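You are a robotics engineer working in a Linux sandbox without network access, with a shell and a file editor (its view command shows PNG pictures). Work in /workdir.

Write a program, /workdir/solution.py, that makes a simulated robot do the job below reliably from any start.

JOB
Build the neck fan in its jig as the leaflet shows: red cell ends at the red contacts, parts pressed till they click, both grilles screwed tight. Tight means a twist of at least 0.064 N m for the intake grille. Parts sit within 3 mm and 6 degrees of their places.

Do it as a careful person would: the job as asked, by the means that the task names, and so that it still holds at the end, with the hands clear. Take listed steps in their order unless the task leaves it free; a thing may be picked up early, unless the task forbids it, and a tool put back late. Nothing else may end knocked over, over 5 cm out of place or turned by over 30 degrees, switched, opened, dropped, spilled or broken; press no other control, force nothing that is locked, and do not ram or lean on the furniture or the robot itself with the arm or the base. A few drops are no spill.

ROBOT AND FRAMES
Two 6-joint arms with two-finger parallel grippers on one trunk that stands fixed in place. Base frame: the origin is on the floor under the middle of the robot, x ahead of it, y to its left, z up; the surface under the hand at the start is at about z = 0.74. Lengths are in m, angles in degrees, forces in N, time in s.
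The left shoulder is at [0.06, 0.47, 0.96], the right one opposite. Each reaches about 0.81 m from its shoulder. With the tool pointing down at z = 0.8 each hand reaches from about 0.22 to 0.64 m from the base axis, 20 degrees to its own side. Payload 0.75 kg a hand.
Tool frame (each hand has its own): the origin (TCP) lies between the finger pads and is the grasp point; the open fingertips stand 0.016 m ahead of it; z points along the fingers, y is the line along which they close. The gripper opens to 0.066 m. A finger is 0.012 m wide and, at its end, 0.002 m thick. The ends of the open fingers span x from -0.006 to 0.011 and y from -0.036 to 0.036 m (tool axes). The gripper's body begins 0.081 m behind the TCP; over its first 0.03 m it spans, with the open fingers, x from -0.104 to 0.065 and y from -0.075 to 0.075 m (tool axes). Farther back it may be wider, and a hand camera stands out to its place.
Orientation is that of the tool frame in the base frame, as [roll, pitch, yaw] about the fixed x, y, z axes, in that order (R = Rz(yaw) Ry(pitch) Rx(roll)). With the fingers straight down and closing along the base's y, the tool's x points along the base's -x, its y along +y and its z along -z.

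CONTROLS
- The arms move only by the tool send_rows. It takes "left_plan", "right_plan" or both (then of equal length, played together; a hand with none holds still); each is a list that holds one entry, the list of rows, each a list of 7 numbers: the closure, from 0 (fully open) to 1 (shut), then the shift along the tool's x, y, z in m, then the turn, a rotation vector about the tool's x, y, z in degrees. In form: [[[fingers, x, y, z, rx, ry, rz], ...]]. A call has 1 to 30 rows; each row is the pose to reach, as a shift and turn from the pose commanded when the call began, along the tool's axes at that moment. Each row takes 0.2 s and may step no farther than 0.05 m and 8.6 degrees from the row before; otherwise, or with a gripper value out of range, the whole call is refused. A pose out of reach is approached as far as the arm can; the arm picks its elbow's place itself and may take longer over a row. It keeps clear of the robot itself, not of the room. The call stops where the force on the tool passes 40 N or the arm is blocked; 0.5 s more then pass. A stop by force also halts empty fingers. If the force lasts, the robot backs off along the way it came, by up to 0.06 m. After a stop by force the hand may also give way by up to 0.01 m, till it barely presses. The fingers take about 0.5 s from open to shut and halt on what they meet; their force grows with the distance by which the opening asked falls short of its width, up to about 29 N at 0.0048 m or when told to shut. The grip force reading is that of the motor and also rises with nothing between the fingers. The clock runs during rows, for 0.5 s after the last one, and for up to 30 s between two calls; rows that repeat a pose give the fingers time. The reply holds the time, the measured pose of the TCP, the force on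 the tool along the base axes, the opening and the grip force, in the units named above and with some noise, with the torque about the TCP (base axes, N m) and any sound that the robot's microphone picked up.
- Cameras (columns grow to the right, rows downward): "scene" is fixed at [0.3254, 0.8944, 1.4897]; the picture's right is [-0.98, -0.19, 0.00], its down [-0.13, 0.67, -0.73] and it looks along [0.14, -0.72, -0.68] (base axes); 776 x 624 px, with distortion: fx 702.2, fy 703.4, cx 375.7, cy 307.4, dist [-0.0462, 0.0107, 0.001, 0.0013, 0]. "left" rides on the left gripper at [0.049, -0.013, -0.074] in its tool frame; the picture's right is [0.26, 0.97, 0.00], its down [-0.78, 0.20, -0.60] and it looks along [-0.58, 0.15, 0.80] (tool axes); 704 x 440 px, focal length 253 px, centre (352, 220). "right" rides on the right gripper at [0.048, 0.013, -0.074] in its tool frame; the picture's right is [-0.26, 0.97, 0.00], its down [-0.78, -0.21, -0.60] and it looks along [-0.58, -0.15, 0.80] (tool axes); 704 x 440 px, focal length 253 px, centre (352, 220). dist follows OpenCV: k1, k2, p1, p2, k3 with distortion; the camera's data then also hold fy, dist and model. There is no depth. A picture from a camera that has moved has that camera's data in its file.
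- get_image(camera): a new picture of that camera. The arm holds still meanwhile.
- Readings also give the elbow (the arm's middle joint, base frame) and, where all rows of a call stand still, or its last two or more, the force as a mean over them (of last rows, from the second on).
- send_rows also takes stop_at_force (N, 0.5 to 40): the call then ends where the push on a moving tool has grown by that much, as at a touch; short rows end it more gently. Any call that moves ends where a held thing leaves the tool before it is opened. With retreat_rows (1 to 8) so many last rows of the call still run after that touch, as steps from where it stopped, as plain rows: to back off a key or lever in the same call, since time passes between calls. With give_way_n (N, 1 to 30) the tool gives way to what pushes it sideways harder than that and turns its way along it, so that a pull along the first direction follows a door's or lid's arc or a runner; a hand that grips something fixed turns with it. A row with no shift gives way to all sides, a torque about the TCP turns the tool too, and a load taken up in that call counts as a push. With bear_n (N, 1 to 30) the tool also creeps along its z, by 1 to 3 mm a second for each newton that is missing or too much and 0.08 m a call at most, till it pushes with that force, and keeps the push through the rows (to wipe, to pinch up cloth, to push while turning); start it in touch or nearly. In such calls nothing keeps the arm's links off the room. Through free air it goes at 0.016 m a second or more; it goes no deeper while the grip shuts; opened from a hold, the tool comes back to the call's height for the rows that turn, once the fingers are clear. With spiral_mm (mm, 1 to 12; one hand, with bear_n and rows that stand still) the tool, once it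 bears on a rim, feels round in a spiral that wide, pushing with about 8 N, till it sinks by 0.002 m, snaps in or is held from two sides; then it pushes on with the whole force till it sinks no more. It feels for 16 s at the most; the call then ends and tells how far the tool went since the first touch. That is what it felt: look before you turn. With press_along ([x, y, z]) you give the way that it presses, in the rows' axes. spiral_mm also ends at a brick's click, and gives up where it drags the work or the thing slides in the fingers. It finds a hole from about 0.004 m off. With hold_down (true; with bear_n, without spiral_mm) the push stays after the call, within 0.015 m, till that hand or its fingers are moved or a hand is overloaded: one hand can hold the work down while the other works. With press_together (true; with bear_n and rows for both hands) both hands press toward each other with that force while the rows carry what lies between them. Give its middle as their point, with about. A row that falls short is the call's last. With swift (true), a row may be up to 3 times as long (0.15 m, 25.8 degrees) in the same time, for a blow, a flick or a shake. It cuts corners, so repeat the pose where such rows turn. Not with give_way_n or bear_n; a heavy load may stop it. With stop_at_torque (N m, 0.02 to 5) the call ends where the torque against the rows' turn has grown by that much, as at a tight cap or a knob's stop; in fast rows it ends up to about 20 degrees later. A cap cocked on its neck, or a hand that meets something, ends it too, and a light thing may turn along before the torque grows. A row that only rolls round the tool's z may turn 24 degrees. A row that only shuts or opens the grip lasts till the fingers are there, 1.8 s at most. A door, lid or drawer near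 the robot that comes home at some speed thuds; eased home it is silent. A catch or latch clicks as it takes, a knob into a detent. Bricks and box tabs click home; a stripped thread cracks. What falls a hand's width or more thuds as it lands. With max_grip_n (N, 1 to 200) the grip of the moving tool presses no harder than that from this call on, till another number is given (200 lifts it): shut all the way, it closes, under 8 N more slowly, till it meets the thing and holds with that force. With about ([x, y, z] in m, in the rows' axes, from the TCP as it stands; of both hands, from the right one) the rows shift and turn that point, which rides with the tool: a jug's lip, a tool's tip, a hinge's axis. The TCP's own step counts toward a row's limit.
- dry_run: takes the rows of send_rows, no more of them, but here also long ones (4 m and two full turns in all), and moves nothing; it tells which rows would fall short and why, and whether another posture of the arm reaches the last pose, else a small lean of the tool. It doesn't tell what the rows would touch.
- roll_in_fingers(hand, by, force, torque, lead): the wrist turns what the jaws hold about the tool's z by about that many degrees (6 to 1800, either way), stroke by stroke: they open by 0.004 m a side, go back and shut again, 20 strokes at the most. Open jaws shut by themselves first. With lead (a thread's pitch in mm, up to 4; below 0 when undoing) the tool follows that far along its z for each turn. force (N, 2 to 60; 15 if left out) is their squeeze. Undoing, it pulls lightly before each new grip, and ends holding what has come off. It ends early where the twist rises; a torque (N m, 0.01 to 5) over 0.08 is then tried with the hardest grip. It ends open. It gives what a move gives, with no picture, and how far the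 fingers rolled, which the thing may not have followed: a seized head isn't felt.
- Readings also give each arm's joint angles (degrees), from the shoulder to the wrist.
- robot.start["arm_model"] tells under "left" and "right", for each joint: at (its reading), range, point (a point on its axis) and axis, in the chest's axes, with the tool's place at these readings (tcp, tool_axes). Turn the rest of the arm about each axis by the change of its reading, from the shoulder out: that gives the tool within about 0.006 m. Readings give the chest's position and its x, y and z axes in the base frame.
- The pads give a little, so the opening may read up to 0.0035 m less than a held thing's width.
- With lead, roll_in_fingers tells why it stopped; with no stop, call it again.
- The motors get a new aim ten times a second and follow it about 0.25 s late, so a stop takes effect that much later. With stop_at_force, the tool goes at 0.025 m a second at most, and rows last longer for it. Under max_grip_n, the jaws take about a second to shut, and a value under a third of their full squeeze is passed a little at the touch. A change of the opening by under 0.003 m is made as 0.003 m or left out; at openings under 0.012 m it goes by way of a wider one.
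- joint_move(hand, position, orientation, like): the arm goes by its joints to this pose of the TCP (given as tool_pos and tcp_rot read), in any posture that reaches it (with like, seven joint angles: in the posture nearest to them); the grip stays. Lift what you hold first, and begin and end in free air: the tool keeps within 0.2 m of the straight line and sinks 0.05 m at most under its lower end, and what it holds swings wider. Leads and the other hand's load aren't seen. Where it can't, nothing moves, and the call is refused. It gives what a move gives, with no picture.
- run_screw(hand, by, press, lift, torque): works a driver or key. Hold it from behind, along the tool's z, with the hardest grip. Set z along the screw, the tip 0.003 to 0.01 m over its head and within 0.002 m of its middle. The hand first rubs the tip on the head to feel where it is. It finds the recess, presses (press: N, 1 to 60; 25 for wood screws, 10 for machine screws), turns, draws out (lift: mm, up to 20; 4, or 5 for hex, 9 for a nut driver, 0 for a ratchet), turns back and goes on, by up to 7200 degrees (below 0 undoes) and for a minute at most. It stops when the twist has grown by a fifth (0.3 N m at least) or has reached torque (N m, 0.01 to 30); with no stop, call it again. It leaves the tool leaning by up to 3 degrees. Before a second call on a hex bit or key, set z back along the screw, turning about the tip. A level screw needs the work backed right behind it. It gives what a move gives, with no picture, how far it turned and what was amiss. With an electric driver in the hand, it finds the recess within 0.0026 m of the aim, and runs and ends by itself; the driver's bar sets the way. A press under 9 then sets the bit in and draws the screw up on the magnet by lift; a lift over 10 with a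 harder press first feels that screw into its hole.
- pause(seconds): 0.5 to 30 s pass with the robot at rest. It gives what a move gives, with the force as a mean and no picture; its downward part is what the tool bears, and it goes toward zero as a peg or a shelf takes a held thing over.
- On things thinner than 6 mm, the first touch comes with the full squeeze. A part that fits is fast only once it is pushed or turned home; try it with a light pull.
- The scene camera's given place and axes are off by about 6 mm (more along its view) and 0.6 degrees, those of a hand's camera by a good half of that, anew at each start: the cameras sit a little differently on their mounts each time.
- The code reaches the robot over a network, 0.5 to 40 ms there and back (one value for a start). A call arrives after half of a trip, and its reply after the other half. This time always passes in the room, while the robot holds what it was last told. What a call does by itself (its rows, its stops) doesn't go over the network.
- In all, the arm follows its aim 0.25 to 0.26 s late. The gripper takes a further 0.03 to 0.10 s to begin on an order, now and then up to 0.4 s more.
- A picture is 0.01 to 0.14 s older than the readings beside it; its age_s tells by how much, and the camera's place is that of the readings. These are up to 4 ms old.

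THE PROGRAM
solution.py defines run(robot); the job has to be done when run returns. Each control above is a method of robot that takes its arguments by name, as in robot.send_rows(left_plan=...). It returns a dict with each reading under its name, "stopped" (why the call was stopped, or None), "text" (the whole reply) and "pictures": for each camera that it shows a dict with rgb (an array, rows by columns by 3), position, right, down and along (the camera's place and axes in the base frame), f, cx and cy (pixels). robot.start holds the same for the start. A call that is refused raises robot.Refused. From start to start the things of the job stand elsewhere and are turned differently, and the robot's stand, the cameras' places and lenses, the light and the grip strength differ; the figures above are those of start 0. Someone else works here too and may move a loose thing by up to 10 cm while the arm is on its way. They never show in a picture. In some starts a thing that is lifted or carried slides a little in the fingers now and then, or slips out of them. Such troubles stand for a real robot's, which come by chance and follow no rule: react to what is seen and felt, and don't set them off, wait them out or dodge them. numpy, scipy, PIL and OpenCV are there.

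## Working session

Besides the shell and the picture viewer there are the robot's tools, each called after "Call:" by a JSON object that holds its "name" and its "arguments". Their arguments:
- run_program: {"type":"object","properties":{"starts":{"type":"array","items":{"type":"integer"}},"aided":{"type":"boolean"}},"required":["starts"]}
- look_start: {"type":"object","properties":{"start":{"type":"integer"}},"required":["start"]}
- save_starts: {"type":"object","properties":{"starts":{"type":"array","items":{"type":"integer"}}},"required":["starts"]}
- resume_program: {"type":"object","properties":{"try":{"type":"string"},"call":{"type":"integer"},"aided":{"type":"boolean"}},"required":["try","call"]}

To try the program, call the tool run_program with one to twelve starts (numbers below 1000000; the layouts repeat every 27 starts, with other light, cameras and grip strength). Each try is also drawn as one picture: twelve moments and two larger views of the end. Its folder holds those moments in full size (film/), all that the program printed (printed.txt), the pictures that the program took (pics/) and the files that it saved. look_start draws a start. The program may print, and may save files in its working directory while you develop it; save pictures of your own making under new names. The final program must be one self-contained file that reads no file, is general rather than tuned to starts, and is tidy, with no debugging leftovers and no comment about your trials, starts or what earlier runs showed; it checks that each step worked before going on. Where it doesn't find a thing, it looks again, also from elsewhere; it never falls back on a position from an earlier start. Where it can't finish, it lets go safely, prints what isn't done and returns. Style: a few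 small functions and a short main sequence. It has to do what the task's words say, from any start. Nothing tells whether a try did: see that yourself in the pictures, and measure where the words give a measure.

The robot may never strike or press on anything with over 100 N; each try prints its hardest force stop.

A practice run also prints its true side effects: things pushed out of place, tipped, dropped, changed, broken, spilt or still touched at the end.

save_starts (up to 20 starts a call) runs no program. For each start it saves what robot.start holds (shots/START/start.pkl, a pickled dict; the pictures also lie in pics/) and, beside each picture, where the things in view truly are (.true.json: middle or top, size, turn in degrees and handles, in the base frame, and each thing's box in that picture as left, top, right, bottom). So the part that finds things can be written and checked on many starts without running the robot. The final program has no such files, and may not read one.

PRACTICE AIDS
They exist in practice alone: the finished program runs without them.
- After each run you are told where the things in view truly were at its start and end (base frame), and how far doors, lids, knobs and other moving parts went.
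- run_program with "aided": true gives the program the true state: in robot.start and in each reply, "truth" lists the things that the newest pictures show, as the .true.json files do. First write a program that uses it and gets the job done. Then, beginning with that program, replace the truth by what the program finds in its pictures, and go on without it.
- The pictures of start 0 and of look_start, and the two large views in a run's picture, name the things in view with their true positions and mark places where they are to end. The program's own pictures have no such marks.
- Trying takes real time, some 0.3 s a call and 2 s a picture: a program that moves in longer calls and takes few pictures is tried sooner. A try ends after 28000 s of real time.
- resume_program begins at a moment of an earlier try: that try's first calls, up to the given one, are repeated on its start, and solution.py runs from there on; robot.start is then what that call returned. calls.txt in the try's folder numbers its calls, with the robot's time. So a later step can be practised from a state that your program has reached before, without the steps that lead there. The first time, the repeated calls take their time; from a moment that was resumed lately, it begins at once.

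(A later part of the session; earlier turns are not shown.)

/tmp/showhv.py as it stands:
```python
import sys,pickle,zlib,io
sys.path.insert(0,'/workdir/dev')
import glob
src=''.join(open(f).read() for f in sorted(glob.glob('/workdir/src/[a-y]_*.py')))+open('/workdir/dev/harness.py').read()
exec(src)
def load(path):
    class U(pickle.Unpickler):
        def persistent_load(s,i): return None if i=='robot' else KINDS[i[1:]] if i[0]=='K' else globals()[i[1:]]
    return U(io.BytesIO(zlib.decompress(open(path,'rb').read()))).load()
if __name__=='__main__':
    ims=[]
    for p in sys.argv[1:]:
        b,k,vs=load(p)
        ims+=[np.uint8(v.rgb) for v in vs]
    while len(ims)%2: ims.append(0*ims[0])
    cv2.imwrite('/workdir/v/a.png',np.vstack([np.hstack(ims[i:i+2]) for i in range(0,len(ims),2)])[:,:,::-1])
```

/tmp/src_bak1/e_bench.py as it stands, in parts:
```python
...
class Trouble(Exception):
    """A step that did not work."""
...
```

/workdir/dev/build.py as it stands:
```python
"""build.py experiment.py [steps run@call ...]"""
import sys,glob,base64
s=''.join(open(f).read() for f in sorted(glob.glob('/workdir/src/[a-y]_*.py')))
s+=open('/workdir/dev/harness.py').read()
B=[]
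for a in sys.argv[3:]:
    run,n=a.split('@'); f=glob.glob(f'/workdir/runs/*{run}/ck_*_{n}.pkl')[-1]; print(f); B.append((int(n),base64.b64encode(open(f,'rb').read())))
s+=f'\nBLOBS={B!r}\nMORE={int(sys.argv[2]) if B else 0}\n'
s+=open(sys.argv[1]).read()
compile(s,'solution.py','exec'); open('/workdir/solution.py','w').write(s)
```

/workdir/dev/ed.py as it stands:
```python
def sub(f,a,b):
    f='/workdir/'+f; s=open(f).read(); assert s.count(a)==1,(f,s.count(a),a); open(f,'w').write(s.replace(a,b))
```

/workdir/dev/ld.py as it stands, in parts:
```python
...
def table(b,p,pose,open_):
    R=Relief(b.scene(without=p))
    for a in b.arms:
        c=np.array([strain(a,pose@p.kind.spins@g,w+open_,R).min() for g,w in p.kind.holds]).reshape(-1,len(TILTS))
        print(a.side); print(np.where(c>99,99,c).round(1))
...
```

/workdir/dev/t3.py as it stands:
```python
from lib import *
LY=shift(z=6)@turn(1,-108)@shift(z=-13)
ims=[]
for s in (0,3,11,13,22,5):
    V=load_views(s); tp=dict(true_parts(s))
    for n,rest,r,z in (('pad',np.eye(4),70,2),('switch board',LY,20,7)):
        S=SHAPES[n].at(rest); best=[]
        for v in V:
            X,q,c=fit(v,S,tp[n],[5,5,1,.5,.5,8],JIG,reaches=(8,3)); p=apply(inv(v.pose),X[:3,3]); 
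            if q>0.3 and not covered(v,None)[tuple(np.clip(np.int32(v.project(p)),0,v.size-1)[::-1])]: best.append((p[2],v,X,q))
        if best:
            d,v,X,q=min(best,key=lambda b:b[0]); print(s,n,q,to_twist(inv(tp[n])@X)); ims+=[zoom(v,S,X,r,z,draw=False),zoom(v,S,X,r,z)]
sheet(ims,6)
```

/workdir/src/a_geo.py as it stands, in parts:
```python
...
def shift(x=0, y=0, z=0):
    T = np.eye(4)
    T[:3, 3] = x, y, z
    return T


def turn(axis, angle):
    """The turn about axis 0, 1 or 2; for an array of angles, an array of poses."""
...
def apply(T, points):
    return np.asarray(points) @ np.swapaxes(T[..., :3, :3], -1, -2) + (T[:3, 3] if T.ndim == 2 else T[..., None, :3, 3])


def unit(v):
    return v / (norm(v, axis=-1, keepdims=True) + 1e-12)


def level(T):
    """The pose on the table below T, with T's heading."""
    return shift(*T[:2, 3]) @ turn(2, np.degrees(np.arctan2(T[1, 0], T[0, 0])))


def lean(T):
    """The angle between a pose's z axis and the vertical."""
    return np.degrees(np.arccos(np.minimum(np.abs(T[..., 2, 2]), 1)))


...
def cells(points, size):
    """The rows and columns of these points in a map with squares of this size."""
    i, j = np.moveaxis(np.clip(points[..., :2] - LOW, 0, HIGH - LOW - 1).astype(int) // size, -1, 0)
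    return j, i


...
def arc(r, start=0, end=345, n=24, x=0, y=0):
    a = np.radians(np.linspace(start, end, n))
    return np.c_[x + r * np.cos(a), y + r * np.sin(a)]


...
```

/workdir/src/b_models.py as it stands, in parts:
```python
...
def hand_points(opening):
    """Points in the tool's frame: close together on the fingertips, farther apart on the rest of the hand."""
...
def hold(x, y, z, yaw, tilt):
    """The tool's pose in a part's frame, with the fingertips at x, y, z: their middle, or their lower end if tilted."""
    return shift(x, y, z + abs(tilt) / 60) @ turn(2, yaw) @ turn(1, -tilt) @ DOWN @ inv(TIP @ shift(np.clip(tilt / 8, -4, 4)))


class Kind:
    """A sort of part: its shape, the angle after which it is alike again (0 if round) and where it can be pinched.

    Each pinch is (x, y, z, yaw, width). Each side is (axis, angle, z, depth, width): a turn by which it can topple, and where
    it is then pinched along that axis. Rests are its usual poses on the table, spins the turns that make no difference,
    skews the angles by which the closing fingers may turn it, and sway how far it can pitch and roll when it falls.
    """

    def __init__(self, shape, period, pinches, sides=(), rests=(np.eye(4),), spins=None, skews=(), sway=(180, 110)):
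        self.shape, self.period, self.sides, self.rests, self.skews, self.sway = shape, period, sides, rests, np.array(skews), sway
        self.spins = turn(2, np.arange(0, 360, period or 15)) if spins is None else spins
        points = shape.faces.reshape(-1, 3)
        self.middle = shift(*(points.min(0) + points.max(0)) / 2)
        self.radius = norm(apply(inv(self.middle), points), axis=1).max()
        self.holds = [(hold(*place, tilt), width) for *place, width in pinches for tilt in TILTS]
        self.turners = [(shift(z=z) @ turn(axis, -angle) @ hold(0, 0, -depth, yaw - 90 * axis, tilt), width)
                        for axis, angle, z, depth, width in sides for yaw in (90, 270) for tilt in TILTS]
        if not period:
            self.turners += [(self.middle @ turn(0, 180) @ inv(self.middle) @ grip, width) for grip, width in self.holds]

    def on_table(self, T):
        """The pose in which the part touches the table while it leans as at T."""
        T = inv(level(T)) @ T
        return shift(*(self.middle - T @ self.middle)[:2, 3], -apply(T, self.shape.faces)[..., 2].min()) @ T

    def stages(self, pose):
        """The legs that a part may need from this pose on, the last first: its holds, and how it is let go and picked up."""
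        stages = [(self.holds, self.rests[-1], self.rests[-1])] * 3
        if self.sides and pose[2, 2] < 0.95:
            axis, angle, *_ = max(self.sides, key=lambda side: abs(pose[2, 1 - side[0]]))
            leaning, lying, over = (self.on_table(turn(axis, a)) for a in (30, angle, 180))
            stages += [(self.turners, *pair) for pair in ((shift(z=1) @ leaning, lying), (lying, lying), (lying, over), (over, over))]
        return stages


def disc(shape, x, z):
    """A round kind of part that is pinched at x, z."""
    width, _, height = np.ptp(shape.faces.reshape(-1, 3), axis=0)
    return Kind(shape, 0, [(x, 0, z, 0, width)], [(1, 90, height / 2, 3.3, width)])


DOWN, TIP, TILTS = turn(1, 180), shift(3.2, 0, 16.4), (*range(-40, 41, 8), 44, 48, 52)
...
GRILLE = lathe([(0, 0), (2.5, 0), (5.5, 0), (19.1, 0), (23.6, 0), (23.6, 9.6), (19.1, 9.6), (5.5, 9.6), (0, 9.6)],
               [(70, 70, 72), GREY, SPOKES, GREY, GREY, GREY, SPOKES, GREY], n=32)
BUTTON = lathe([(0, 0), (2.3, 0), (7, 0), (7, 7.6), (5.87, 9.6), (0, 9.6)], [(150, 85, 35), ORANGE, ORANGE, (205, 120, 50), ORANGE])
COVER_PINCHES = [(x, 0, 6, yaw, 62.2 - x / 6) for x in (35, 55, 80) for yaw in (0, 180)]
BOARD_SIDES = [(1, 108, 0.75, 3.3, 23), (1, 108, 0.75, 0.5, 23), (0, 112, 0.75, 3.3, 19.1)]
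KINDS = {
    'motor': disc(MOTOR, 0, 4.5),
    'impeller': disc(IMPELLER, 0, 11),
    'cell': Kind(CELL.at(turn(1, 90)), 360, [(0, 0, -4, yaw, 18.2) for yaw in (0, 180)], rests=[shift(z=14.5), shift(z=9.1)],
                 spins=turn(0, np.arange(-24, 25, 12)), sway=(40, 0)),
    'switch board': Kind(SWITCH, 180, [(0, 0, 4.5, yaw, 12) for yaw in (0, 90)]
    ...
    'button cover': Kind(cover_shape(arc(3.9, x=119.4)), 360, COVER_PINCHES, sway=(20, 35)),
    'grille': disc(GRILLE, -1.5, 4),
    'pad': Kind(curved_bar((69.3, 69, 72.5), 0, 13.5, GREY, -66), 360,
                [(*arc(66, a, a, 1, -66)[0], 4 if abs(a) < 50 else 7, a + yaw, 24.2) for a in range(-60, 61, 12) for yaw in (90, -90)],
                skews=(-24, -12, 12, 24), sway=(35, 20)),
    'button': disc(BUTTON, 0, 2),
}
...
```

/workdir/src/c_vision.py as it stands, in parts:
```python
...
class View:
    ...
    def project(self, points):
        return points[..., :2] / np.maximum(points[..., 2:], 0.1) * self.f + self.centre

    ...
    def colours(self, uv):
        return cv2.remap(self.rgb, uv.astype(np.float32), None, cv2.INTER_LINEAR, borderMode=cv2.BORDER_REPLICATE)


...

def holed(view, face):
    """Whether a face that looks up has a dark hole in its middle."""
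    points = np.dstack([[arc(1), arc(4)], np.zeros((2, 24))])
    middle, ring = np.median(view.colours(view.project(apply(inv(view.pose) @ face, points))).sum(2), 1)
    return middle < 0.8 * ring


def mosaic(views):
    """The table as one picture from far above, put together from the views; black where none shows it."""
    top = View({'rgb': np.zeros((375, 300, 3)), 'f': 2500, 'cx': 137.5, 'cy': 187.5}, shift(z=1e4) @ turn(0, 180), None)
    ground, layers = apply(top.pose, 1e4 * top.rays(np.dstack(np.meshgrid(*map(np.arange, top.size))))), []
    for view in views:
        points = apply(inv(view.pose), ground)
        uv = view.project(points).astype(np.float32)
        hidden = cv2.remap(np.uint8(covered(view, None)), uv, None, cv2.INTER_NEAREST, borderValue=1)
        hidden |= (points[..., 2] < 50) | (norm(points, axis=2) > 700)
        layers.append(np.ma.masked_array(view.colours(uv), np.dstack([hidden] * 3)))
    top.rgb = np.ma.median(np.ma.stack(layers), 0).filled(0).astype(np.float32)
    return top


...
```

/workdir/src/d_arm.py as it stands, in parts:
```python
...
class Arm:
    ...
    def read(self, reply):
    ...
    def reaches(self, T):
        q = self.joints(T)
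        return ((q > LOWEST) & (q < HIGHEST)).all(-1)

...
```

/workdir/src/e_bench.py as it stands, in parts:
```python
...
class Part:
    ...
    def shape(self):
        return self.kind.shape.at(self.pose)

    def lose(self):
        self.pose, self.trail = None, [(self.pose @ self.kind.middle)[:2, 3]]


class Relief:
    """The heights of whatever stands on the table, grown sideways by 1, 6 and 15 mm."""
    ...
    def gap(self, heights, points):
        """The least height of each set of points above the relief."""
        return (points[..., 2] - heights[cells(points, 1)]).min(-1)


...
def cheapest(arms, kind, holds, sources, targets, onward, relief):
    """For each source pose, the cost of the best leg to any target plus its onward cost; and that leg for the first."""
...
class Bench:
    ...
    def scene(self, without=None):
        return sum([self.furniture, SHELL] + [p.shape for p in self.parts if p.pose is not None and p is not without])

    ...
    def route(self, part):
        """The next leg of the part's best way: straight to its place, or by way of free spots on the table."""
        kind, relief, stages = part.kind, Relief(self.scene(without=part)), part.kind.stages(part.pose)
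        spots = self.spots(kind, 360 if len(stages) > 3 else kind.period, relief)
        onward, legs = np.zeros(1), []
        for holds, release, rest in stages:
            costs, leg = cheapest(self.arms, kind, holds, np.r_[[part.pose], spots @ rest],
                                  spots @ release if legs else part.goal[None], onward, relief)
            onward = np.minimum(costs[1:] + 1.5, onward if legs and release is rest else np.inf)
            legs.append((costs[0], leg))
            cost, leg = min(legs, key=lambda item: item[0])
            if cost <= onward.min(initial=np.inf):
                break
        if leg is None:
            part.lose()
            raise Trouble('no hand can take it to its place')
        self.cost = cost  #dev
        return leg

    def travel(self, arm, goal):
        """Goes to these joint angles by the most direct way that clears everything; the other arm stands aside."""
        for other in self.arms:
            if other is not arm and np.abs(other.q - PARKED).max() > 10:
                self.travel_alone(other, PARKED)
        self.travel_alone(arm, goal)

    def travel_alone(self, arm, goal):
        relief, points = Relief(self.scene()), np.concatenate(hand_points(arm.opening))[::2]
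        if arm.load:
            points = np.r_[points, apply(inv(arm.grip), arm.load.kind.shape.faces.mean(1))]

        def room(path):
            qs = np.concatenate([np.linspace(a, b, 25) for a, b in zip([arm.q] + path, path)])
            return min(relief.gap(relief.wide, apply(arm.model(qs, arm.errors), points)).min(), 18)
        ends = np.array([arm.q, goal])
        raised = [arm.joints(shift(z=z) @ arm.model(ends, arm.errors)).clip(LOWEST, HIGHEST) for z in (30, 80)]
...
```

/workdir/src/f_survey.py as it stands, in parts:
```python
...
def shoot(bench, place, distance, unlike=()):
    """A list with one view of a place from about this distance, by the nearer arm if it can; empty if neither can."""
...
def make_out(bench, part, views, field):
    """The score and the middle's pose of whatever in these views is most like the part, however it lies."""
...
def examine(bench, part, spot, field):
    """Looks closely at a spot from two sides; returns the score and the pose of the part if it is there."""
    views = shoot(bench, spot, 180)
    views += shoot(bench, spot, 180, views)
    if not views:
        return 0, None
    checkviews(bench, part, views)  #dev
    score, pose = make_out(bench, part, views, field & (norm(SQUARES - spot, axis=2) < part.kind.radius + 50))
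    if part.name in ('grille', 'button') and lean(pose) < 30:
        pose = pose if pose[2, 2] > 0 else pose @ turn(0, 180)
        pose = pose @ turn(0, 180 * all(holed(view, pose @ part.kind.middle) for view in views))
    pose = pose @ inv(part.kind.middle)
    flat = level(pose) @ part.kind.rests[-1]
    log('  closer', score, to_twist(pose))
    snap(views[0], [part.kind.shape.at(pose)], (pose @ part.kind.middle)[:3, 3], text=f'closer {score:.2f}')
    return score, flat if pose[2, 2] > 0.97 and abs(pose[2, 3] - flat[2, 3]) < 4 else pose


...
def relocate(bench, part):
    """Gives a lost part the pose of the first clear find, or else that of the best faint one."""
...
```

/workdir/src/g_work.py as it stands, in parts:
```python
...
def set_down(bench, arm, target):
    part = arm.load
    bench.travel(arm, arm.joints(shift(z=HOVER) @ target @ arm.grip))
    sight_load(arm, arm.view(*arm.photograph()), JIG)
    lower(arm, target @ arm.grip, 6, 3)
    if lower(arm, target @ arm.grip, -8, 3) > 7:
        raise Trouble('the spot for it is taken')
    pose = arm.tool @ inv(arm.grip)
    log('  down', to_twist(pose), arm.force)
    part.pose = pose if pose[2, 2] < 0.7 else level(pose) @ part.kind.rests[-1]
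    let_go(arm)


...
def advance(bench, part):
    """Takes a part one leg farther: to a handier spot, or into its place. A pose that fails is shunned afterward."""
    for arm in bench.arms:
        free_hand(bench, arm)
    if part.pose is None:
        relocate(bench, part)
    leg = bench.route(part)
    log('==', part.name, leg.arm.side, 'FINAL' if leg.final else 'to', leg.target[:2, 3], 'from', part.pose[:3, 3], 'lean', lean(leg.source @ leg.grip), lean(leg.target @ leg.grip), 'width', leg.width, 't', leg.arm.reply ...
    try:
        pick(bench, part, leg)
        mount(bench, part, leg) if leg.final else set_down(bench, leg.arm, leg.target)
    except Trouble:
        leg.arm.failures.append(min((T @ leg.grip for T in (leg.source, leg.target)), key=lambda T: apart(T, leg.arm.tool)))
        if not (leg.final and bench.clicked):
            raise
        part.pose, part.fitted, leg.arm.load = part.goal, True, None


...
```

```bash
cd /workdir; rm -rf /tmp/src_bak7; cp -r src /tmp/src_bak7; cat > /tmp/edit.py <<'EOF'
import sys; sys.path.insert(0,'/workdir/dev')
from ed import sub
m='src/b_models.py'
sub(m,'''    Each pinch is (x, y, z, yaw, width). Each side is (axis, angle, z, depth, width): a turn by which it can topple, and where
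    it is then pinched along that axis. Rests are its usual poses on the table, spins the turns that make no difference,
    skews the angles by which the closing fingers may turn it, and sway how far it can pitch and roll when it falls.
    """

    def __init__(self, shape, period, pinches, sides=(), rests=(np.eye(4),), spins=None, skews=(), sway=(180, 110)):
        self.shape, self.period, self.sides, self.rests, self.skews, self.sway = shape, period, sides, rests, np.array(skews), sway
        self.spins = turn(2, np.arange(0, 360, period or 15)) if spins is None else spins
''','''    Each pinch is (x, y, z, yaw, width). Each side is (axis, angle, release, z, depth, yaw, width): a turn by which it can
    topple, the angle from which it falls back upright, and where it is pinched as it lies so. Rests are its usual poses on
    the table, spins the turns that make no difference, skews the angles by which the closing fingers may turn it, sway how
    far it can pitch and roll when it falls, and holes (x, y, radius) what tells its underside from its top.
    """

    def __init__(self, shape, period, pinches, sides=(), rests=(np.eye(4),), spins=None, skews=(), sway=(180, 110), holes=()):
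        self.shape, self.period, self.sides, self.rests, self.skews, self.sway = shape, period, sides, rests, np.array(skews), sway
        self.spins, self.holes = turn(2, np.arange(0, 360, period or 15)) if spins is None else spins, holes
''')
sub(m,'''hold(0, 0, -depth, yaw - 90 * axis, tilt), width)
                        for axis, angle, z, depth, width in sides for yaw in (90, 270) for tilt in TILTS]
        if not period:''','''hold(0, 0, -depth, yaw + half, tilt), width)
                        for axis, angle, _, z, depth, yaw, width in sides for half in (0, 180) for tilt in TILTS]
        if holes or not period:''')
sub(m,'''            axis, angle, *_ = max(self.sides, key=lambda side: abs(pose[2, 1 - side[0]]))
            leaning, lying, over = (self.on_table(turn(axis, a)) for a in (30, angle, 180))''','''            axis, angle, release, *_ = max(self.sides, key=lambda side: abs(pose[2, 1 - side[0]]))
            leaning, lying, over = (self.on_table(turn(axis, a)) for a in (release, angle, 180))''')
sub(m,'''def disc(shape, x, z):''','''def disc(shape, x, z, holes=()):''')
sub(m,'''[(1, 90, height / 2, 3.3, width)])''','''[(1, 90, 30, height / 2, 3.3, 0, width)], holes=holes)''')
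sub(m,'''BOARD_SIDES = [(1, 108, 0.75, 3.3, 23), (1, 108, 0.75, 0.5, 23), (0, 112, 0.75, 3.3, 19.1)]''',
'''BOARD_SIDES = [(1, 108, 30, 0.75, 3.3, 0, 23), (1, 108, 30, 0.75, 0.5, 0, 23), (0, 112, 30, 0.75, 3.3, 90, 19.1)]''')
sub(m,"disc(GRILLE, -1.5, 4)","disc(GRILLE, -1.5, 4, [(0, 0, 2.4)])")
sub(m,"disc(BUTTON, 0, 2)","disc(BUTTON, 0, 2, [(0, 0, 2.4)])")
sub(m,'''                skews=(-24, -12, 12, 24), sway=(35, 20)),''','''                [(1, 90, 52, 6.75, 0, 90, 13.5)], skews=(-24, -12, 12, 24), sway=(90, 20), holes=[(-15.4, y, 3.3) for y in (42.5, -42.5)]),''')
v='src/c_vision.py'
sub(v,'''def holed(view, face):
    """Whether a face that looks up has a dark hole in its middle."""
    points = np.dstack([[arc(1), arc(4)], np.zeros((2, 24))])
    middle, ring = np.median(view.colours(view.project(apply(inv(view.pose) @ face, points))).sum(2), 1)
    return middle < 0.8 * ring
''','''def holed(view, face, x, y, radius):
    """Whether a face shows a dark hole at this place."""
    points = np.dstack([[arc(k * radius, x=x, y=y) for k in (0.42, 1.67)], np.zeros((2, 24))])
    middle, ring = np.median(view.colours(view.project(apply(inv(view.pose) @ face, points))).sum(2), 1)
    return middle < 0.8 * ring


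def flipped(views, kind, pose):
    """Whether the holes in a part's underside show that it is the other way up than this pose of its middle has it."""
    vote = 0
    for view in views if kind.holes else ():
        facing = unit(view.pose[:3, 3] - pose[:3, 3]) @ pose[:3, 2]
        face = pose @ turn(0, 180 * (facing < 0)) @ kind.middle @ shift(*-2 * kind.middle[:2, 3])
        vote += facing if any(holed(view, face, *hole) for hole in kind.holes) else -facing
    return vote > 0.2
''')
f='src/f_survey.py'
sub(f,'''    views = shoot(bench, spot, 180)
    views += shoot(bench, spot, 180, views)
''','''    distance = max(180, 3 * part.kind.radius)
    views = shoot(bench, spot, distance)
    views += shoot(bench, spot, distance, views)
''')
sub(f,'''    if part.name in ('grille', 'button') and lean(pose) < 30:
        pose = pose if pose[2, 2] > 0 else pose @ turn(0, 180)
        pose = pose @ turn(0, 180 * all(holed(view, pose @ part.kind.middle) for view in views))
    pose = pose @ inv(part.kind.middle)
''','''    pose = pose @ turn(0, 180 * flipped(views, part.kind, pose)) @ inv(part.kind.middle)
''')
e='src/e_bench.py'
sub(e,'''        if leg is None:
            part.lose()
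            raise Trouble('no hand can take it to its place')
        self.cost = cost  #dev
        return leg
''','''        self.cost = cost  #dev
        return (part, leg) if leg else self.way_out(part)

    def way_out(self, part):
        """A part and a leg that free a hemmed-in one: a loose neighbour goes to a free spot, or it is pinched higher up."""
        outline = part.shape.faces[:, 0, :2]
        loose = [other for other in self.parts if other.pose is not None and not other.fitted and other is not part]
        near = [other for other in loose if norm(other.shape.edges.mean(1)[:, None, :2] - outline, axis=2).min() < 25]
        for each, higher in [(other, 0) for other in near] + [(part, 4.5)]:
            kind, relief = each.kind, Relief(self.scene(without=each))
            spots = self.spots(kind, kind.period, relief) @ kind.rests[-1]
            nearness = 400 / (20 + norm((spots @ kind.middle - part.pose @ part.kind.middle)[:, :2, 3], axis=1))
            holds = [(shift(z=higher) @ grip, width) for grip, width in kind.holds]
            leg = cheapest(self.arms, kind, holds, each.pose[None], spots, nearness, relief)[1]
            if leg:
                return each, leg
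        part.lose()
        raise Trouble('no hand can take it to its place')
''')
sub(e,'''"""The next leg of the part's best way: straight to its place, or by way of free spots on the table."""''',
'''"""The part to move next and its leg: straight to its place, or by way of free spots on the table."""''')
g='src/g_work.py'
sub(g,'''    if part.pose is None:
        relocate(bench, part)
    leg = bench.route(part)
''','''    for each in bench.parts:
        if each.pose is None and (each is part or each.trail):
            relocate(bench, each)
    part, leg = bench.route(part)
''')
sub(g,"pose if pose[2, 2] < 0.7 else level(pose)","pose if pose[2, 2] < 0.45 else level(pose)")
EOF
python /tmp/edit.py; cat dev/hv2.py | head -30; grep -n "def getfield" -A3 dev/hv3.py
```

```text
from hv import *
CASES=[('042_start108',[505,510,514],(-59.5,-36,9)),('042_start109',[462,466,472,477],(47,149,6)),('042_start109',[873,880,884],(-13.5,-219,5)),
('042_start109',[1067,1071,1077,1082],(-8.5,67,45)),('042_start109',[1473,1482,1489,1498],(9.5,6,20)),('042_start110',[749,755,761],(50.5,66,28)),('042_start119',[806,814,823,832],(50,54,32)),
('042_start130',[1416,1421,1425],(120.5,-36,20)),('042_start119',[383,387],(-101,166,14)),('042_start116',[543,549],(-90,-152,8)),('042_start108',[123,129],(-67,-160,5))]
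def visible(v,at,b):
    P=apply(inv(v.pose),np.array([at],float)); uv=v.project(P)
    return P[0,2]>0 and (uv>12).all() and (uv<v.size-12).all() and cast(v,v.hand,uv+np.array([[0,0],[8,0],[-8,0],[0,8]]))[0].min()>P[0,2]
def field(b): return cv2.morphologyEx(np.uint8(b.bare),cv2.MORPH_CLOSE,np.ones((15,15)))
if __name__=='__main__':
  ims=[]
  for run,ns,at in CASES:
    k=0
    for n in ns:
        b,p,V=hv(run,n)
        for v in V:
            if visible(v,at,b):
                s,pose=make_out([v],p.kind,b.scene()); c=(pose@p.kind.middle)[:3,3]
                print(run,n,p.name,'dist %.0f'%norm(v.pose[:3,3]-at),'score %.2f'%s,'err',(c-at).round(0),'tilt %.0f'%np.degrees(np.arccos(pose[2,2])),flush=True)
                if k<1:
                    r=int(p.kind.radius*1.0+22); cl=Clues(v,b.scene()+TOP); k+=1
                    ims+=[cv2.resize(i,(210,210)) for i in (crop(v,at,r,4),crop(v,at,r,4,np.dstack([cl.odd*255]*3)))]
  sheet(ims,6)
13:def getfield(b):
14-    lab=cv2.connectedComponents(cv2.morphologyEx(np.uint8(b.bare),cv2.MORPH_OPEN,np.ones((5,5))))[1]
15-    top=np.uint8(lab==lab[cells(np.zeros(2),4)])
16-    return cv2.erode(cv2.morphologyEx(top,cv2.MORPH_CLOSE,np.ones((21,21))),np.ones((3,3)))>0
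```

```bash
cd /workdir; cat > /tmp/edit.py <<'EOF'
import sys; sys.path.insert(0,'/workdir/dev')
from ed import sub
v='src/c_vision.py'
sub(v,"    for view in views if kind.holes else ():\n","    for view in views:\n")
sub(v,"@ kind.middle @ shift(*-2 * kind.middle[:2, 3])","@ shift(*kind.middle[:3, 3] * [-1, -1, 1])")
sub(v,"return vote > 0.2\n","return bool(kind.holes) and vote > 0.2 * pose[2, 2]\n")
EOF
python /tmp/edit.py; cat > /tmp/t1.py <<'EOF'
exec(open('/tmp/showhv.py').read().split("if __name__")[0])
import time,re
print=_print
def getfield(b): return cv2.erode(cv2.morphologyEx(np.uint8(b.bare), cv2.MORPH_CLOSE, np.ones((21, 21))), np.ones((3, 3))) > 0
def hv(path):
    b,k,V=load(path)
    for v in V: v.rgb=np.float32(v.rgb)
    return b,b.parts[k],V
if __name__=='__main__':
  for n in [1219,1225,1229,1232,1239,1241,1243,1246]:
    b,p,V=hv(f'/workdir/runs/054_start164/hv_{n}.pkl'); t=time.time()
    s,pose=make_out(b,p,V,getfield(b))
    print(n,len(V),'%.3f'%s,pose[:3,3],'up',pose[2,:3],'z',pose[:3,2],'flipped',flipped(V,p.kind,pose),'%.0fs'%(time.time()-t))
EOF
python /tmp/t1.py
```

```text
1219 1 0.291 [ 222.97 -307.74   30.18] up [-1.    0.07  0.01] z [-0.95  0.32  0.01] flipped True 4s
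1225 2 0.068 [ 223.73 -304.02   30.89] up [-1.   -0.03 -0.01] z [ 0.94 -0.33 -0.01] flipped False 5s
1229 2 0.063 [ 223.45 -306.     30.36] up [-1.   -0.05  0.01] z [ 0.95 -0.32  0.01] flipped False 5s
1232 1 0.299 [ 225.2  -305.57   25.  ] up [-1.   -0.04 -0.02] z [ 0.95 -0.31 -0.02] flipped False 3s
1239 2 0.013 [ 223.65 -303.13   32.49] up [-1.   -0.08  0.02] z [ 0.97 -0.23  0.02] flipped True 5s
1241 1 0.195 [ 225.67 -308.28   29.84] up [-1.   -0.09 -0.01] z [ 0.98 -0.18 -0.01] flipped False 4s
1243 1 0.026 [ 240.21 -295.03    7.11] up [ 0.34 -0.18  0.92] z [ 0.36 -0.14  0.92] flipped False 3s
1246 1 0.002 [-25.93 -13.04  54.83] up [ 0.96 -0.08 -0.26] z [-0.85 -0.45 -0.26] flipped True 3s
```

```bash
cd /workdir; cat > /tmp/t2.py <<'EOF'
exec(open('/tmp/t1.py').read().split("if __name__")[0])
def show(b,p,steps=6):
    for _ in range(steps):
        t=time.time()
        try: q,leg=b.route(p)
        except Trouble as e: print('   ',e); return
        print('   ',q.name,leg.arm.side,'FINAL' if leg.final else leg.target[:2,3],'lean %.0f %.0f'%(lean(leg.source@leg.grip),lean(leg.target@leg.grip)),'w',leg.width,'pinch',(leg.grip@TIP)[:3,3],'up',leg.target[2,:3],'cost %.1f'%b.cost,'%.0fs'%(time.time()-t))
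        if leg.final: return
        pose=leg.target; q.pose = pose if pose[2, 2] < 0.45 else level(pose) @ q.kind.rests[-1]
b,p,V=hv('/workdir/runs/054_start164/hv_1232.pkl')
for a in b.arms: a.failures=[]
for at,yaw in (((224,-305),-18),((224,-305),162),((100,-200),60),((-60,200),100)):
  for ang in (90,180):
    p.pose=shift(*at)@turn(2,yaw)@p.kind.on_table(turn(1,ang)); print(at,yaw,ang); show(b,p)
import glob
b,p,V=hv(sorted(glob.glob('/workdir/runs/054_start183/hv_*.pkl'))[1])
p.pose=shift(41,168.5,9.1)@turn(2,2); print('cell'); show(b,p)
for k,pose in enumerate([shift(41,-134,9.1),shift(41,-134,9.1)@turn(2,180),shift(-58.5,0,9.1)@turn(2,90)]):
    p.pose=pose; print('cell at plate'); show(b,p)
EOF
python /tmp/t2.py
```

```text
Traceback (most recent call last):
  File "/tmp/t2.py", line 1, in <module>
    exec(open('/tmp/t1.py').read().split("if __name__")[0])
    ~~~~^^^^^^^^^^^^^^^^^^^^^^^^^^^^^^^^^^^^^^^^^^^^^^^^^^^
  File "<string>", line 1
    exec(open('/tmp/showhv.py').read().split("
                                             ^
SyntaxError: unterminated string literal (detected at line 1)
```

```bash
cd /workdir; cat > dev/offline.py <<'EOF'
import sys,pickle,zlib,io,glob,time
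exec(''.join(open(f).read() for f in sorted(glob.glob('/workdir/src/[a-y]_*.py')))+open('/workdir/dev/harness.py').read())
print=_print
def load(path):
    class U(pickle.Unpickler):
        def persistent_load(s,i): return None if i=='robot' else KINDS[i[1:]] if i[0]=='K' else globals()[i[1:]]
    return U(io.BytesIO(zlib.decompress(open(path,'rb').read()))).load()
def getfield(b): return cv2.erode(cv2.morphologyEx(np.uint8(b.bare), cv2.MORPH_CLOSE, np.ones((21, 21))), np.ones((3, 3))) > 0
def hv(path):
    b,k,V=load(path)
    for v in V: v.rgb=np.float32(v.rgb)
    return b,b.parts[k],V
EOF
sed -i "1s#.*#exec(open('/workdir/dev/offline.py').read())#" /tmp/t2.py; python /tmp/t2.py
```

```text
Still running in the background as job /tmp/bash_jobs.1000/b9e3c9eeb5c3 (pid 13164).
```

```bash
cat /tmp/bash_jobs.1000/b9e3c9eeb5c3/stdout /tmp/bash_jobs.1000/b9e3c9eeb5c3/stderr; top -bn1 | head -12
```

```text
top - 07:40:55 up 16:07,  0 users,  load average: 1.07, 0.97, 1.17
Tasks: 82 total, 2 running, 80 sleep, 0 d-sleep, 0 stopped, 0 zombie
%Cpu(s): 48.8 us,  2.3 sy,  0.0 ni, 48.8 id,  0.0 wa,  0.0 hi,  0.0 si,  0.0 st 
MiB Mem :   3984.7 total,   3387.4 free,    522.5 used,    342.7 buff/cache     
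MiB Swap:      0.0 total,      0.0 free,      0.0 used.   3462.3 avail Mem 

  PID USER      PR  NI    VIRT    RES    SHR S  %CPU  %MEM     TIME+ COMMAND
13168 agent     20   0  570468 173296  53040 R  99.0   4.2   9:40.82 python3.13
    1 root      10 -10   67764  15012  10072 S   0.0   0.4   5:21.49 process_a+
    2 root      20   0       0      0      0 S   0.0   0.0   0:00.01 kthreadd
    3 root      20   0       0      0      0 S   0.0   0.0   0:00.00 pool_work+
    4 root       0 -20       0      0      0 I   0.0   0.0   0:00.00 kworker/R+
```

```bash
cd /workdir; kill -INT 13168; sleep 2; cat /tmp/bash_jobs.1000/b9e3c9eeb5c3/stdout; tail -5 /tmp/bash_jobs.1000/b9e3c9eeb5c3/stderr
```

```text
(224, -305) -18 90
    pad right [-107.96  -84.  ] lean 0 0 w 13.5 pinch [0.   0.   6.75] up [-1.  0.  0.] cost 9.2 53s
    pad left [168.   299.96] lean 0 38 w 13.5 pinch [0.   0.   6.75] up [-0.79  0.    0.62] cost 6.5 41s
    pad left FINAL lean 16 16 w 24.2 pinch [-1.04 11.84  4.82] up [0. 0. 1.] cost 2.7 4s
(224, -305) -18 180
    pad right [-107.96  -84.  ] lean 48 50 w 24.2 pinch [-30.68  55.82   2.73] up [-1.  0.  0.] cost 17.4 50s
    pad left [168.   299.96] lean 0 38 w 13.5 pinch [0.   0.   6.75] up [-0.79  0.    0.62] cost 6.5 41s
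    pad left FINAL lean 16 16 w 24.2 pinch [-1.04 11.84  4.82] up [0. 0. 1.] cost 2.7 5s
(224, -305) 162 90
    pad right [-107.96  -84.  ] lean 8 8 w 13.5 pinch [-0.27 -0.99  6.75] up [-1.  0.  0.] cost 9.7 57s
    pad left [168.   299.96] lean 0 38 w 13.5 pinch [0.   0.   6.75] up [-0.79  0.    0.62] cost 6.5 46s
    pad left FINAL lean 16 16 w 24.2 pinch [-1.04 11.84  4.82] up [0. 0. 1.] cost 2.7 5s
(224, -305) 162 180
    pad right [  24. -240.] lean 8 8 w 24.2 pinch [-0.    0.99  9.23] up [-0.  0. -1.] cost 18.6 91s
    pad left [168.   408.04] lean 40 56 w 24.2 pinch [-30.35 -55.63   3.26] up [-1.  0.  0.] cost 15.9 62s
    pad left [168.   299.96] lean 0 38 w 13.5 pinch [0.   0.   6.75] up [-0.79  0.    0.62] cost 6.3 46s
    pad left FINAL lean 16 16 w 24.2 pinch [-1.04 11.84  4.82] up [0. 0. 1.] cost 2.7 5s
(100, -200) 60 90
    pad right [-107.96  -84.  ] lean 0 0 w 13.5 pinch [0.   0.   6.75] up [-1.  0.  0.] cost 9.0 62s
  File "<string>", line 883, in gap
    def _amin(a, axis=None, out=None, keepdims=False,
    
KeyboardInterrupt
```

```bash
cd /workdir; python - <<'EOF'
s=open('/tmp/t2.py').read()
a=s.index("b,p,V=hv('/workdir/runs/054_start164"); b=s.index("import glob")
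open('/tmp/t3.py','w').write(s[:a]+s[b:])
EOF
timeout 300 python -u /tmp/t3.py; ls runs/054_start183/ck* runs/054_start164/ck_12*
```

```text
cell
    socket cover left [-108.  432.] lean 0 0 w 48.86666666666667 pinch [80.  0.  6.] up [0. 0. 1.] cost inf 8s
    cell left [-120.  -48.] lean 0 0 w 18.2 pinch [ 0.  0. -4.] up [0. 0. 1.] cost 5.7 8s
    cell right FINAL lean 24 27 w 18.2 pinch [ 2.74 -0.   -2.38] up [0.   0.21 0.98] cost 4.2 1s
cell at plate
    no hand can take it to its place
cell at plate
    no hand can take it to its place
cell at plate
    cell left [ 60. 456.] lean 0 0 w 18.2 pinch [0.  0.  0.5] up [0. 0. 1.] cost inf 10s
    cell left [-96. -36.] lean 0 0 w 18.2 pinch [ 0.  0. -4.] up [0. 0. 1.] cost 5.7 9s
    cell right FINAL lean 24 27 w 18.2 pinch [ 2.74 -0.   -2.38] up [0.   0.21 0.98] cost 4.2 1s
runs/054_start164/ck_12_1190.pkl
runs/054_start164/ck_12_1214.pkl
runs/054_start164/ck_12_1279.pkl
runs/054_start164/ck_12_1350.pkl
runs/054_start164/ck_12_1392.pkl
runs/054_start183/ck_00_58.pkl
runs/054_start183/ck_01_125.pkl
runs/054_start183/ck_02_196.pkl
runs/054_start183/ck_02_243.pkl
runs/054_start183/ck_03_302.pkl
runs/054_start183/ck_04_366.pkl
runs/054_start183/ck_05_415.pkl
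runs/054_start183/ck_05_440.pkl
runs/054_start183/ck_05_450.pkl
runs/054_start183/ck_05_459.pkl
runs/054_start183/ck_05_467.pkl
runs/054_start183/ck_05_475.pkl
runs/054_start183/ck_05_483.pkl
runs/054_start183/ck_05_491.pkl
runs/054_start183/ck_05_499.pkl
runs/054_start183/ck_05_507.pkl
runs/054_start183/ck_05_515.pkl
runs/054_start183/ck_05_523.pkl
runs/054_start183/ck_05_531.pkl
runs/054_start183/ck_05_539.pkl
```

```bash
cd /workdir; cat > /tmp/t4.py <<'EOF'
exec(open('/workdir/dev/offline.py').read())
b,p,V=hv(sorted(glob.glob('/workdir/runs/054_start183/hv_*.pkl'))[1])
p.pose=shift(41,-134,9.1); relief=Relief(b.scene(without=p))
for a in b.arms:
    P=np.array([p.pose@shift(z=4.5)@g for g,w in p.kind.holds])
    tips,body=hand_points(28.2)
    print(a.side,a.reaches(P).astype(int),a.reaches(shift(z=65)@P).astype(int)); print(relief.gap(relief.fine,apply(P,tips)).round(0)); print(relief.gap(relief.wide,apply(P,body)).round(0))
print(relief.fine[cells(np.array([[41,y] for y in range(-160,-90,3)]),1)])
print([(q.name,q.pose[:2,3]) for q in b.parts])
EOF
python /tmp/t4.py
```

```text
left [0 0 0 0 0 0 0 0 0 0 0 0 0 0 0 0 0 0 0 0 0 0 0 0 0 0 0 0] [0 0 0 0 0 0 0 0 0 0 0 0 0 0 0 0 0 0 0 0 0 0 0 0 0 0 0 0]
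[1. 1. 1. 1. 1. 2. 1. 1. 1. 1. 1. 1. 1. 1. 1. 1. 1. 1. 1. 2. 1. 1. 1. 1. 1. 1. 1. 1.]
[ 7. 24. 30. 34. 33. 31. 28. 24. 20. 15.  9.  6.  2. -1.  7. 13. 18. 23. 27. 31. 34. 35. 31. 26. 18. 11.  4. -3.]
right [0 0 0 0 0 0 1 1 1 1 1 1 1 1 1 1 1 1 1 1 0 0 0 0 0 0 0 0] [0 0 0 0 0 0 1 1 1 1 1 1 1 1 1 1 1 1 1 1 0 0 0 0 0 0 0 0]
[1. 1. 1. 1. 1. 2. 1. 1. 1. 1. 1. 1. 1. 1. 1. 1. 1. 1. 1. 2. 1. 1. 1. 1. 1. 1. 1. 1.]
[ 7. 24. 30. 34. 33. 31. 28. 24. 20. 15.  9.  6.  2. -1.  7. 13. 18. 23. 27. 31. 34. 35. 31. 26. 18. 11.  4. -3.]
[ 0.   0.   0.   0.   0.   0.   0.   0.   0.   0.   0.   0.   8.   8.   8.   8.   8.   8.  16.  16.  16.  16.  19.9 19.9]
[('motor', array([ 0., 66.])), ('motor', array([  0., -66.])), ('impeller', array([ 0., 66.])), ('impeller', array([  0., -66.])), ('cell', array([67.9, 66. ])), ('cell', array([  41., -134.])), ('switch board', array([-142.53,   94.42])), ('charge board', array([-132.2,    5.1])), ('socket cover', array([ 24.33, 191.3 ])), ('button cover', array([ 65.23, 327.7 ])), ('grille', array([  46.02, -208.29])), ('grille', array([  94.48, -311.69])), ('pad', array([ 160.07, -252.91])), ('button', array([-98.93, -99.32]))]
```

```bash
cd /workdir; cat > /tmp/edit.py <<'EOF'
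import sys; sys.path.insert(0,'/workdir/dev')
from ed import sub
e='src/e_bench.py'
sub(e,'''            nearness = 400 / (20 + norm((spots @ kind.middle - part.pose @ part.kind.middle)[:, :2, 3], axis=1))
''','''            distance = norm((spots @ kind.middle - part.pose @ part.kind.middle)[:, :2, 3], axis=1)
''')
sub(e,"spots, nearness, relief)[1]","spots, 1 + np.abs(distance - 150) / 50, relief)[1]")
EOF
python /tmp/edit.py; timeout 400 python -u /tmp/t3.py; cd dev; python build.py empty.py 5 054_start183@440
```

```text
cell
    socket cover left [-72. 324.] lean 0 0 w 48.86666666666667 pinch [80.  0.  6.] up [0. 0. 1.] cost inf 10s
    cell left [-120.  -48.] lean 0 0 w 18.2 pinch [ 0.  0. -4.] up [0. 0. 1.] cost 5.7 8s
    cell right FINAL lean 24 27 w 18.2 pinch [ 2.74 -0.   -2.38] up [0.   0.21 0.98] cost 4.2 1s
cell at plate
    cell right [-108. -156.] lean 12 0 w 18.2 pinch [0.  0.  0.5] up [0. 0. 1.] cost inf 9s
    cell right FINAL lean 27 27 w 18.2 pinch [ 2.74 -0.   -2.38] up [0.   0.21 0.98] cost 4.4 1s
cell at plate
    cell right [-108. -156.] lean 12 0 w 18.2 pinch [0.  0.  0.5] up [0. 0. 1.] cost inf 9s
    cell right FINAL lean 24 27 w 18.2 pinch [ 2.74 -0.   -2.38] up [0.   0.21 0.98] cost 4.3 1s
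cell at plate
    cell left [-120.  132.] lean 0 0 w 18.2 pinch [0.  0.  0.5] up [0. 0. 1.] cost inf 9s
    cell left [-96. -36.] lean 0 0 w 18.2 pinch [ 0.  0. -4.] up [0. 0. 1.] cost 5.7 9s
    cell right FINAL lean 24 27 w 18.2 pinch [ 2.74 -0.   -2.38] up [0.   0.21 0.98] cost 4.2 1s
/workdir/runs/054_start183/ck_05_440.pkl
```

Call:
{"name": "resume_program", "arguments": {"try": "054_start183", "call": 440, "aided": true}}

```text
start 183: the program ran to its end; ended at 1248 s after 421 calls; force stops 0; side effects: none; picture: runs/055_start183/film.png
truly, at the start (base frame, m): blower motor middle [0.477, -0.227, 0.745], turned -79.0 degrees; white impeller middle [0.365, -0.241, 0.749], turned 179.0 degrees; purple cell middle [0.39, 0.298, 0.754], turned -89.0 degrees; charge board middle [0.338, 0.076, 0.748], turned -130.0 degrees; socket cover middle [0.548, 0.266, 0.749], turned -85.0 degrees; intake grille middle [0.518, -0.138, 0.745], turned -57.0 degrees; blower motor middle [0.354, 0.021, 0.745], turned 123.0 degrees; white impeller middle [0.41, -0.141, 0.749], turned -115.0 degrees; purple cell middle [0.391, 0.254, 0.754], turned -89.0 degrees; switch board middle [0.316, 0.161, 0.746], turned -75.0 degrees; button cover middle [0.557, 0.447, 0.749], turned -24.0 degrees; intake grille middle [0.567, -0.242, 0.745], turned -150.0 degrees; orange button middle [0.372, -0.028, 0.745], turned -106.0 degrees; neck pad middle [0.648, -0.182, 0.747], turned 91.0 degrees; cell cradle middle [0.391, 0.277, 0.744], turned -89.0 degrees; neck fan shell middle [0.554, 0.07, 0.765], turned -90.0 degrees
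truly, at the end (base frame, m): white impeller middle [0.471, 0.003, 0.762], turned -107.0 degrees; socket cover middle [0.525, 0.135, 0.767], turned -90.0 degrees; intake grille middle [0.518, -0.138, 0.745], turned -57.0 degrees; white impeller middle [0.471, 0.135, 0.762], turned -131.0 degrees; button cover middle [0.525, 0.003, 0.767], turned -90.0 degrees; intake grille middle [0.567, -0.242, 0.745], turned -150.0 degrees; orange button middle [0.372, -0.028, 0.745], turned -106.0 degrees; neck pad middle [0.648, -0.182, 0.747], turned 91.0 degrees; cell cradle middle [0.39, 0.277, 0.744], turned -89.0 degrees
resumed 440 0.896183929153068
cell: it is not where it was
undone ['grille', 'grille', 'pad', 'button']
wall 508 cpu 76
```

```bash
cd /workdir; python dev/sm.py '055_start183' | cut -c1-260; head -50 runs/055_start183/log.txt | cut -c1-200; ls runs | tail -3
```

```text
##### 055_start183
440 socket L 24,191,0>120,228 0/0 w53.03 **cell: it is not where it was
455 socket L 27,209,0>-72,324 0/0 w48.87 c48.5
514 cell L 40,169,9>F 24/27 w18.2 c16.8 t(0.9,-1.1,4.3) s(0.9,-1.0,-0.8) P!
561 switch L -143,94,10>-120,-186 40/38 w23 c22.0
610 switch R -120,-187,0>F 40/40 w4.1 c2.2 t(0.9,1.3,0.1) P12!
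684 charge L -132,5,0>F 16/16 w11.3 c10.7 t(0.9,-0.6,0.3) P16!
741 socket L -72,324,0>F 0/0 w53.03 c52.5 t(0.2,-0.3,1.7) s(1.0,-0.4,0.9) P18!
804 button L 65,328,-1>F 32/32 w56.37 c56.0 t(0.8,-0.8,3.4) s(1.1,-0.6,0.5) P! **wall 508 cpu 76
resumed 440 0.896183929153068
CK 05 440
  hunt [ 8.78 57.19] 0.26 [ 40.71 168.16   9.04  -0.3    0.61   2.55]
  closer 0.14 [ 39.74 169.29   7.93  -1.02   1.54   2.38]
    snap 0
== socket cover left to [120. 228.] from [ 24.33 191.3   -0.  ] lean 0.11 0.0 width 53.03 t 608.6 cost inf tilts [0.11 0.  ]
  sight 0.28 0.64 [ 5.35 -0.74 -0.01 -0.11  0.13  2.43]
    snap 1
cell: it is not where it was
CK 05 455
  ease [ 9. -4. -4.] [ 6. -3. -4.] [-1.  1. -4.] [-0.07 -0.03  0.  ] moved [ 8.59 -3.76  0.51] [-1.06 -2.37  0.02]
  hunt [ 79.1  196.48] 0.36 [ 82.54 207.61   8.35   1.01  -0.51  -1.11]
  closer 0.29 [ 27.25 208.85  -0.49   0.55  -0.38  -0.88]
    snap 2
== socket cover left to [-72. 324.] from [ 27.25 208.85   0.  ] lean 0.0 0.0 width 48.87 t 654.0 cost inf tilts [0. 0.]
  sight 0.92 0.96 [ 0.73 -0.06 -1.03  0.38 -0.32 -0.18]
    snap 3
   lower 19.7 1.4/11.4/0 2.6/10.6/0 2.0/4.5/0 1.8/3.5/2 0.5/0.7/1 drag 0.9
  sight 0.91 0.92 [ 0.16 -0.1   0.12  0.32 -0.03 -0.02]
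    snap 4
   lower 0.5 1.0/11.2/1 1.7/9.4/-0 1.0/4.1/0 1.1/0.5/-0 0.1/0.2/-1 drag 1.5
  closed 48.5 48.87 33.4 [ 0.74 -0.86  0.54]
  load 0.84 [-1.   -1.11  0.14 -0.49 -0.3   0.4 ] wide 0.84 [-1.2  -1.07  0.29 -0.76 -0.28  0.39] 48.3
   lower 6 2.2/8.9/0 2.0/5.2/0 0.1/2.2/-0 0.6/1.1/1 0.6/1.0/-1 0.9/-0.4/-1 drag 1.7
   lower -8 0.9/13.6/-1 1.0/12.5/1 0.5/8.6/-0 0.1/7.7/4 0.2/7.5/11 drag 1.7
  down [-71.72 324.29  -0.93  -0.21  -0.3  -30.17] [-5.8  0.9 12.9]
  ease [-6.  1. 11.] [ 0. -0.  4.] [ 0.13 -0.15  0.02] moved [ 0.06 -0.    0.  ] [0.05 0.09 0.09]
CK 05 514
== cell left FINAL [ 67.9 -66. ] from [ 39.74 169.29   9.1 ] lean 24.0 26.67 width 18.2 t 732.3 cost 4.88 tilts [ 0. 12.]
  sight 0.89 0.94 [ 1.63 -8.25 -0.49  0.    0.05 -0.23]
    snap 5
   lower 18.51 3.9/11.6/0 1.8/8.7/-0 2.0/4.8/1 0.6/2.7/-0 0.5/1.6/-1 0.4/0.1/0 drag 2.4
  sight 0.86 0.89 [-0.16 -0.04  0.06  0.04 -0.    0.16]
    snap 6
   lower 0.5 2.3/10.3/-0 2.2/8.2/0 2.0/3.5/0 1.0/1.3/1 1.8/-0.9/-0 0.5/-0.7/-1 drag 2.2
  closed 16.8 18.2 33.0 [ 0.54 -0.04 -0.19]
  load 0.85 [ 0.06  0.1   0.13  0.01  0.05 -0.04] wide 0.85 [ 0.07  0.1   0.12 -0.01  0.12 -0.05] 16.8
  shell 0.67 [ 0.24 -0.21 -0.5  -0.03 -0.15  0.1 ] [0.09 0.1  0.23]
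    snap 7
   lower 19 1.9/11.2/-0 1.8/8.0/-0 0.3/5.5/-0 0.7/4.2/-0 3.3/-4.5/0 0.8/-3.0/-0 drag 1.1
  load 0.81 [-0.02  0.03  0.55 -0.    0.36  0.04] wide 0.81 [-0.05  0.04  0.61  0.02  0.24  0.07] 16.8
  shell 0.75 [-0.06 -0.44 -0.31 -0.06 -0.17  0.05] [0.17 0.12 0.22]
    snap 8
   lower 13.5 1.3/1.9/-0 0.1/1.0/-2 0.1/0.2/0 drag 1.1
   lower -5 0.1/18.7/0 0.5/16.5/0 1.2/11.1/1 1.7/10.9/1 1.3/10.3/2 1.2/10.3/4 1.4/9.3/6 drag 1.6
  touch [ 0.88 -1.1   4.34] [-1.9 -0.5  7.7]
    [ 556 heard: snap ]
  spiral [ 0.88 -1.   -0.78] [-2.4  2.4  3.6]
  press True
  ease [-2.  1.  0.] [-0.01 -0.03  0.01] moved [-0.13 -0.02 -0.01] [-0.    0.1  -0.01]
054_start190
054_start191
055_start183
```

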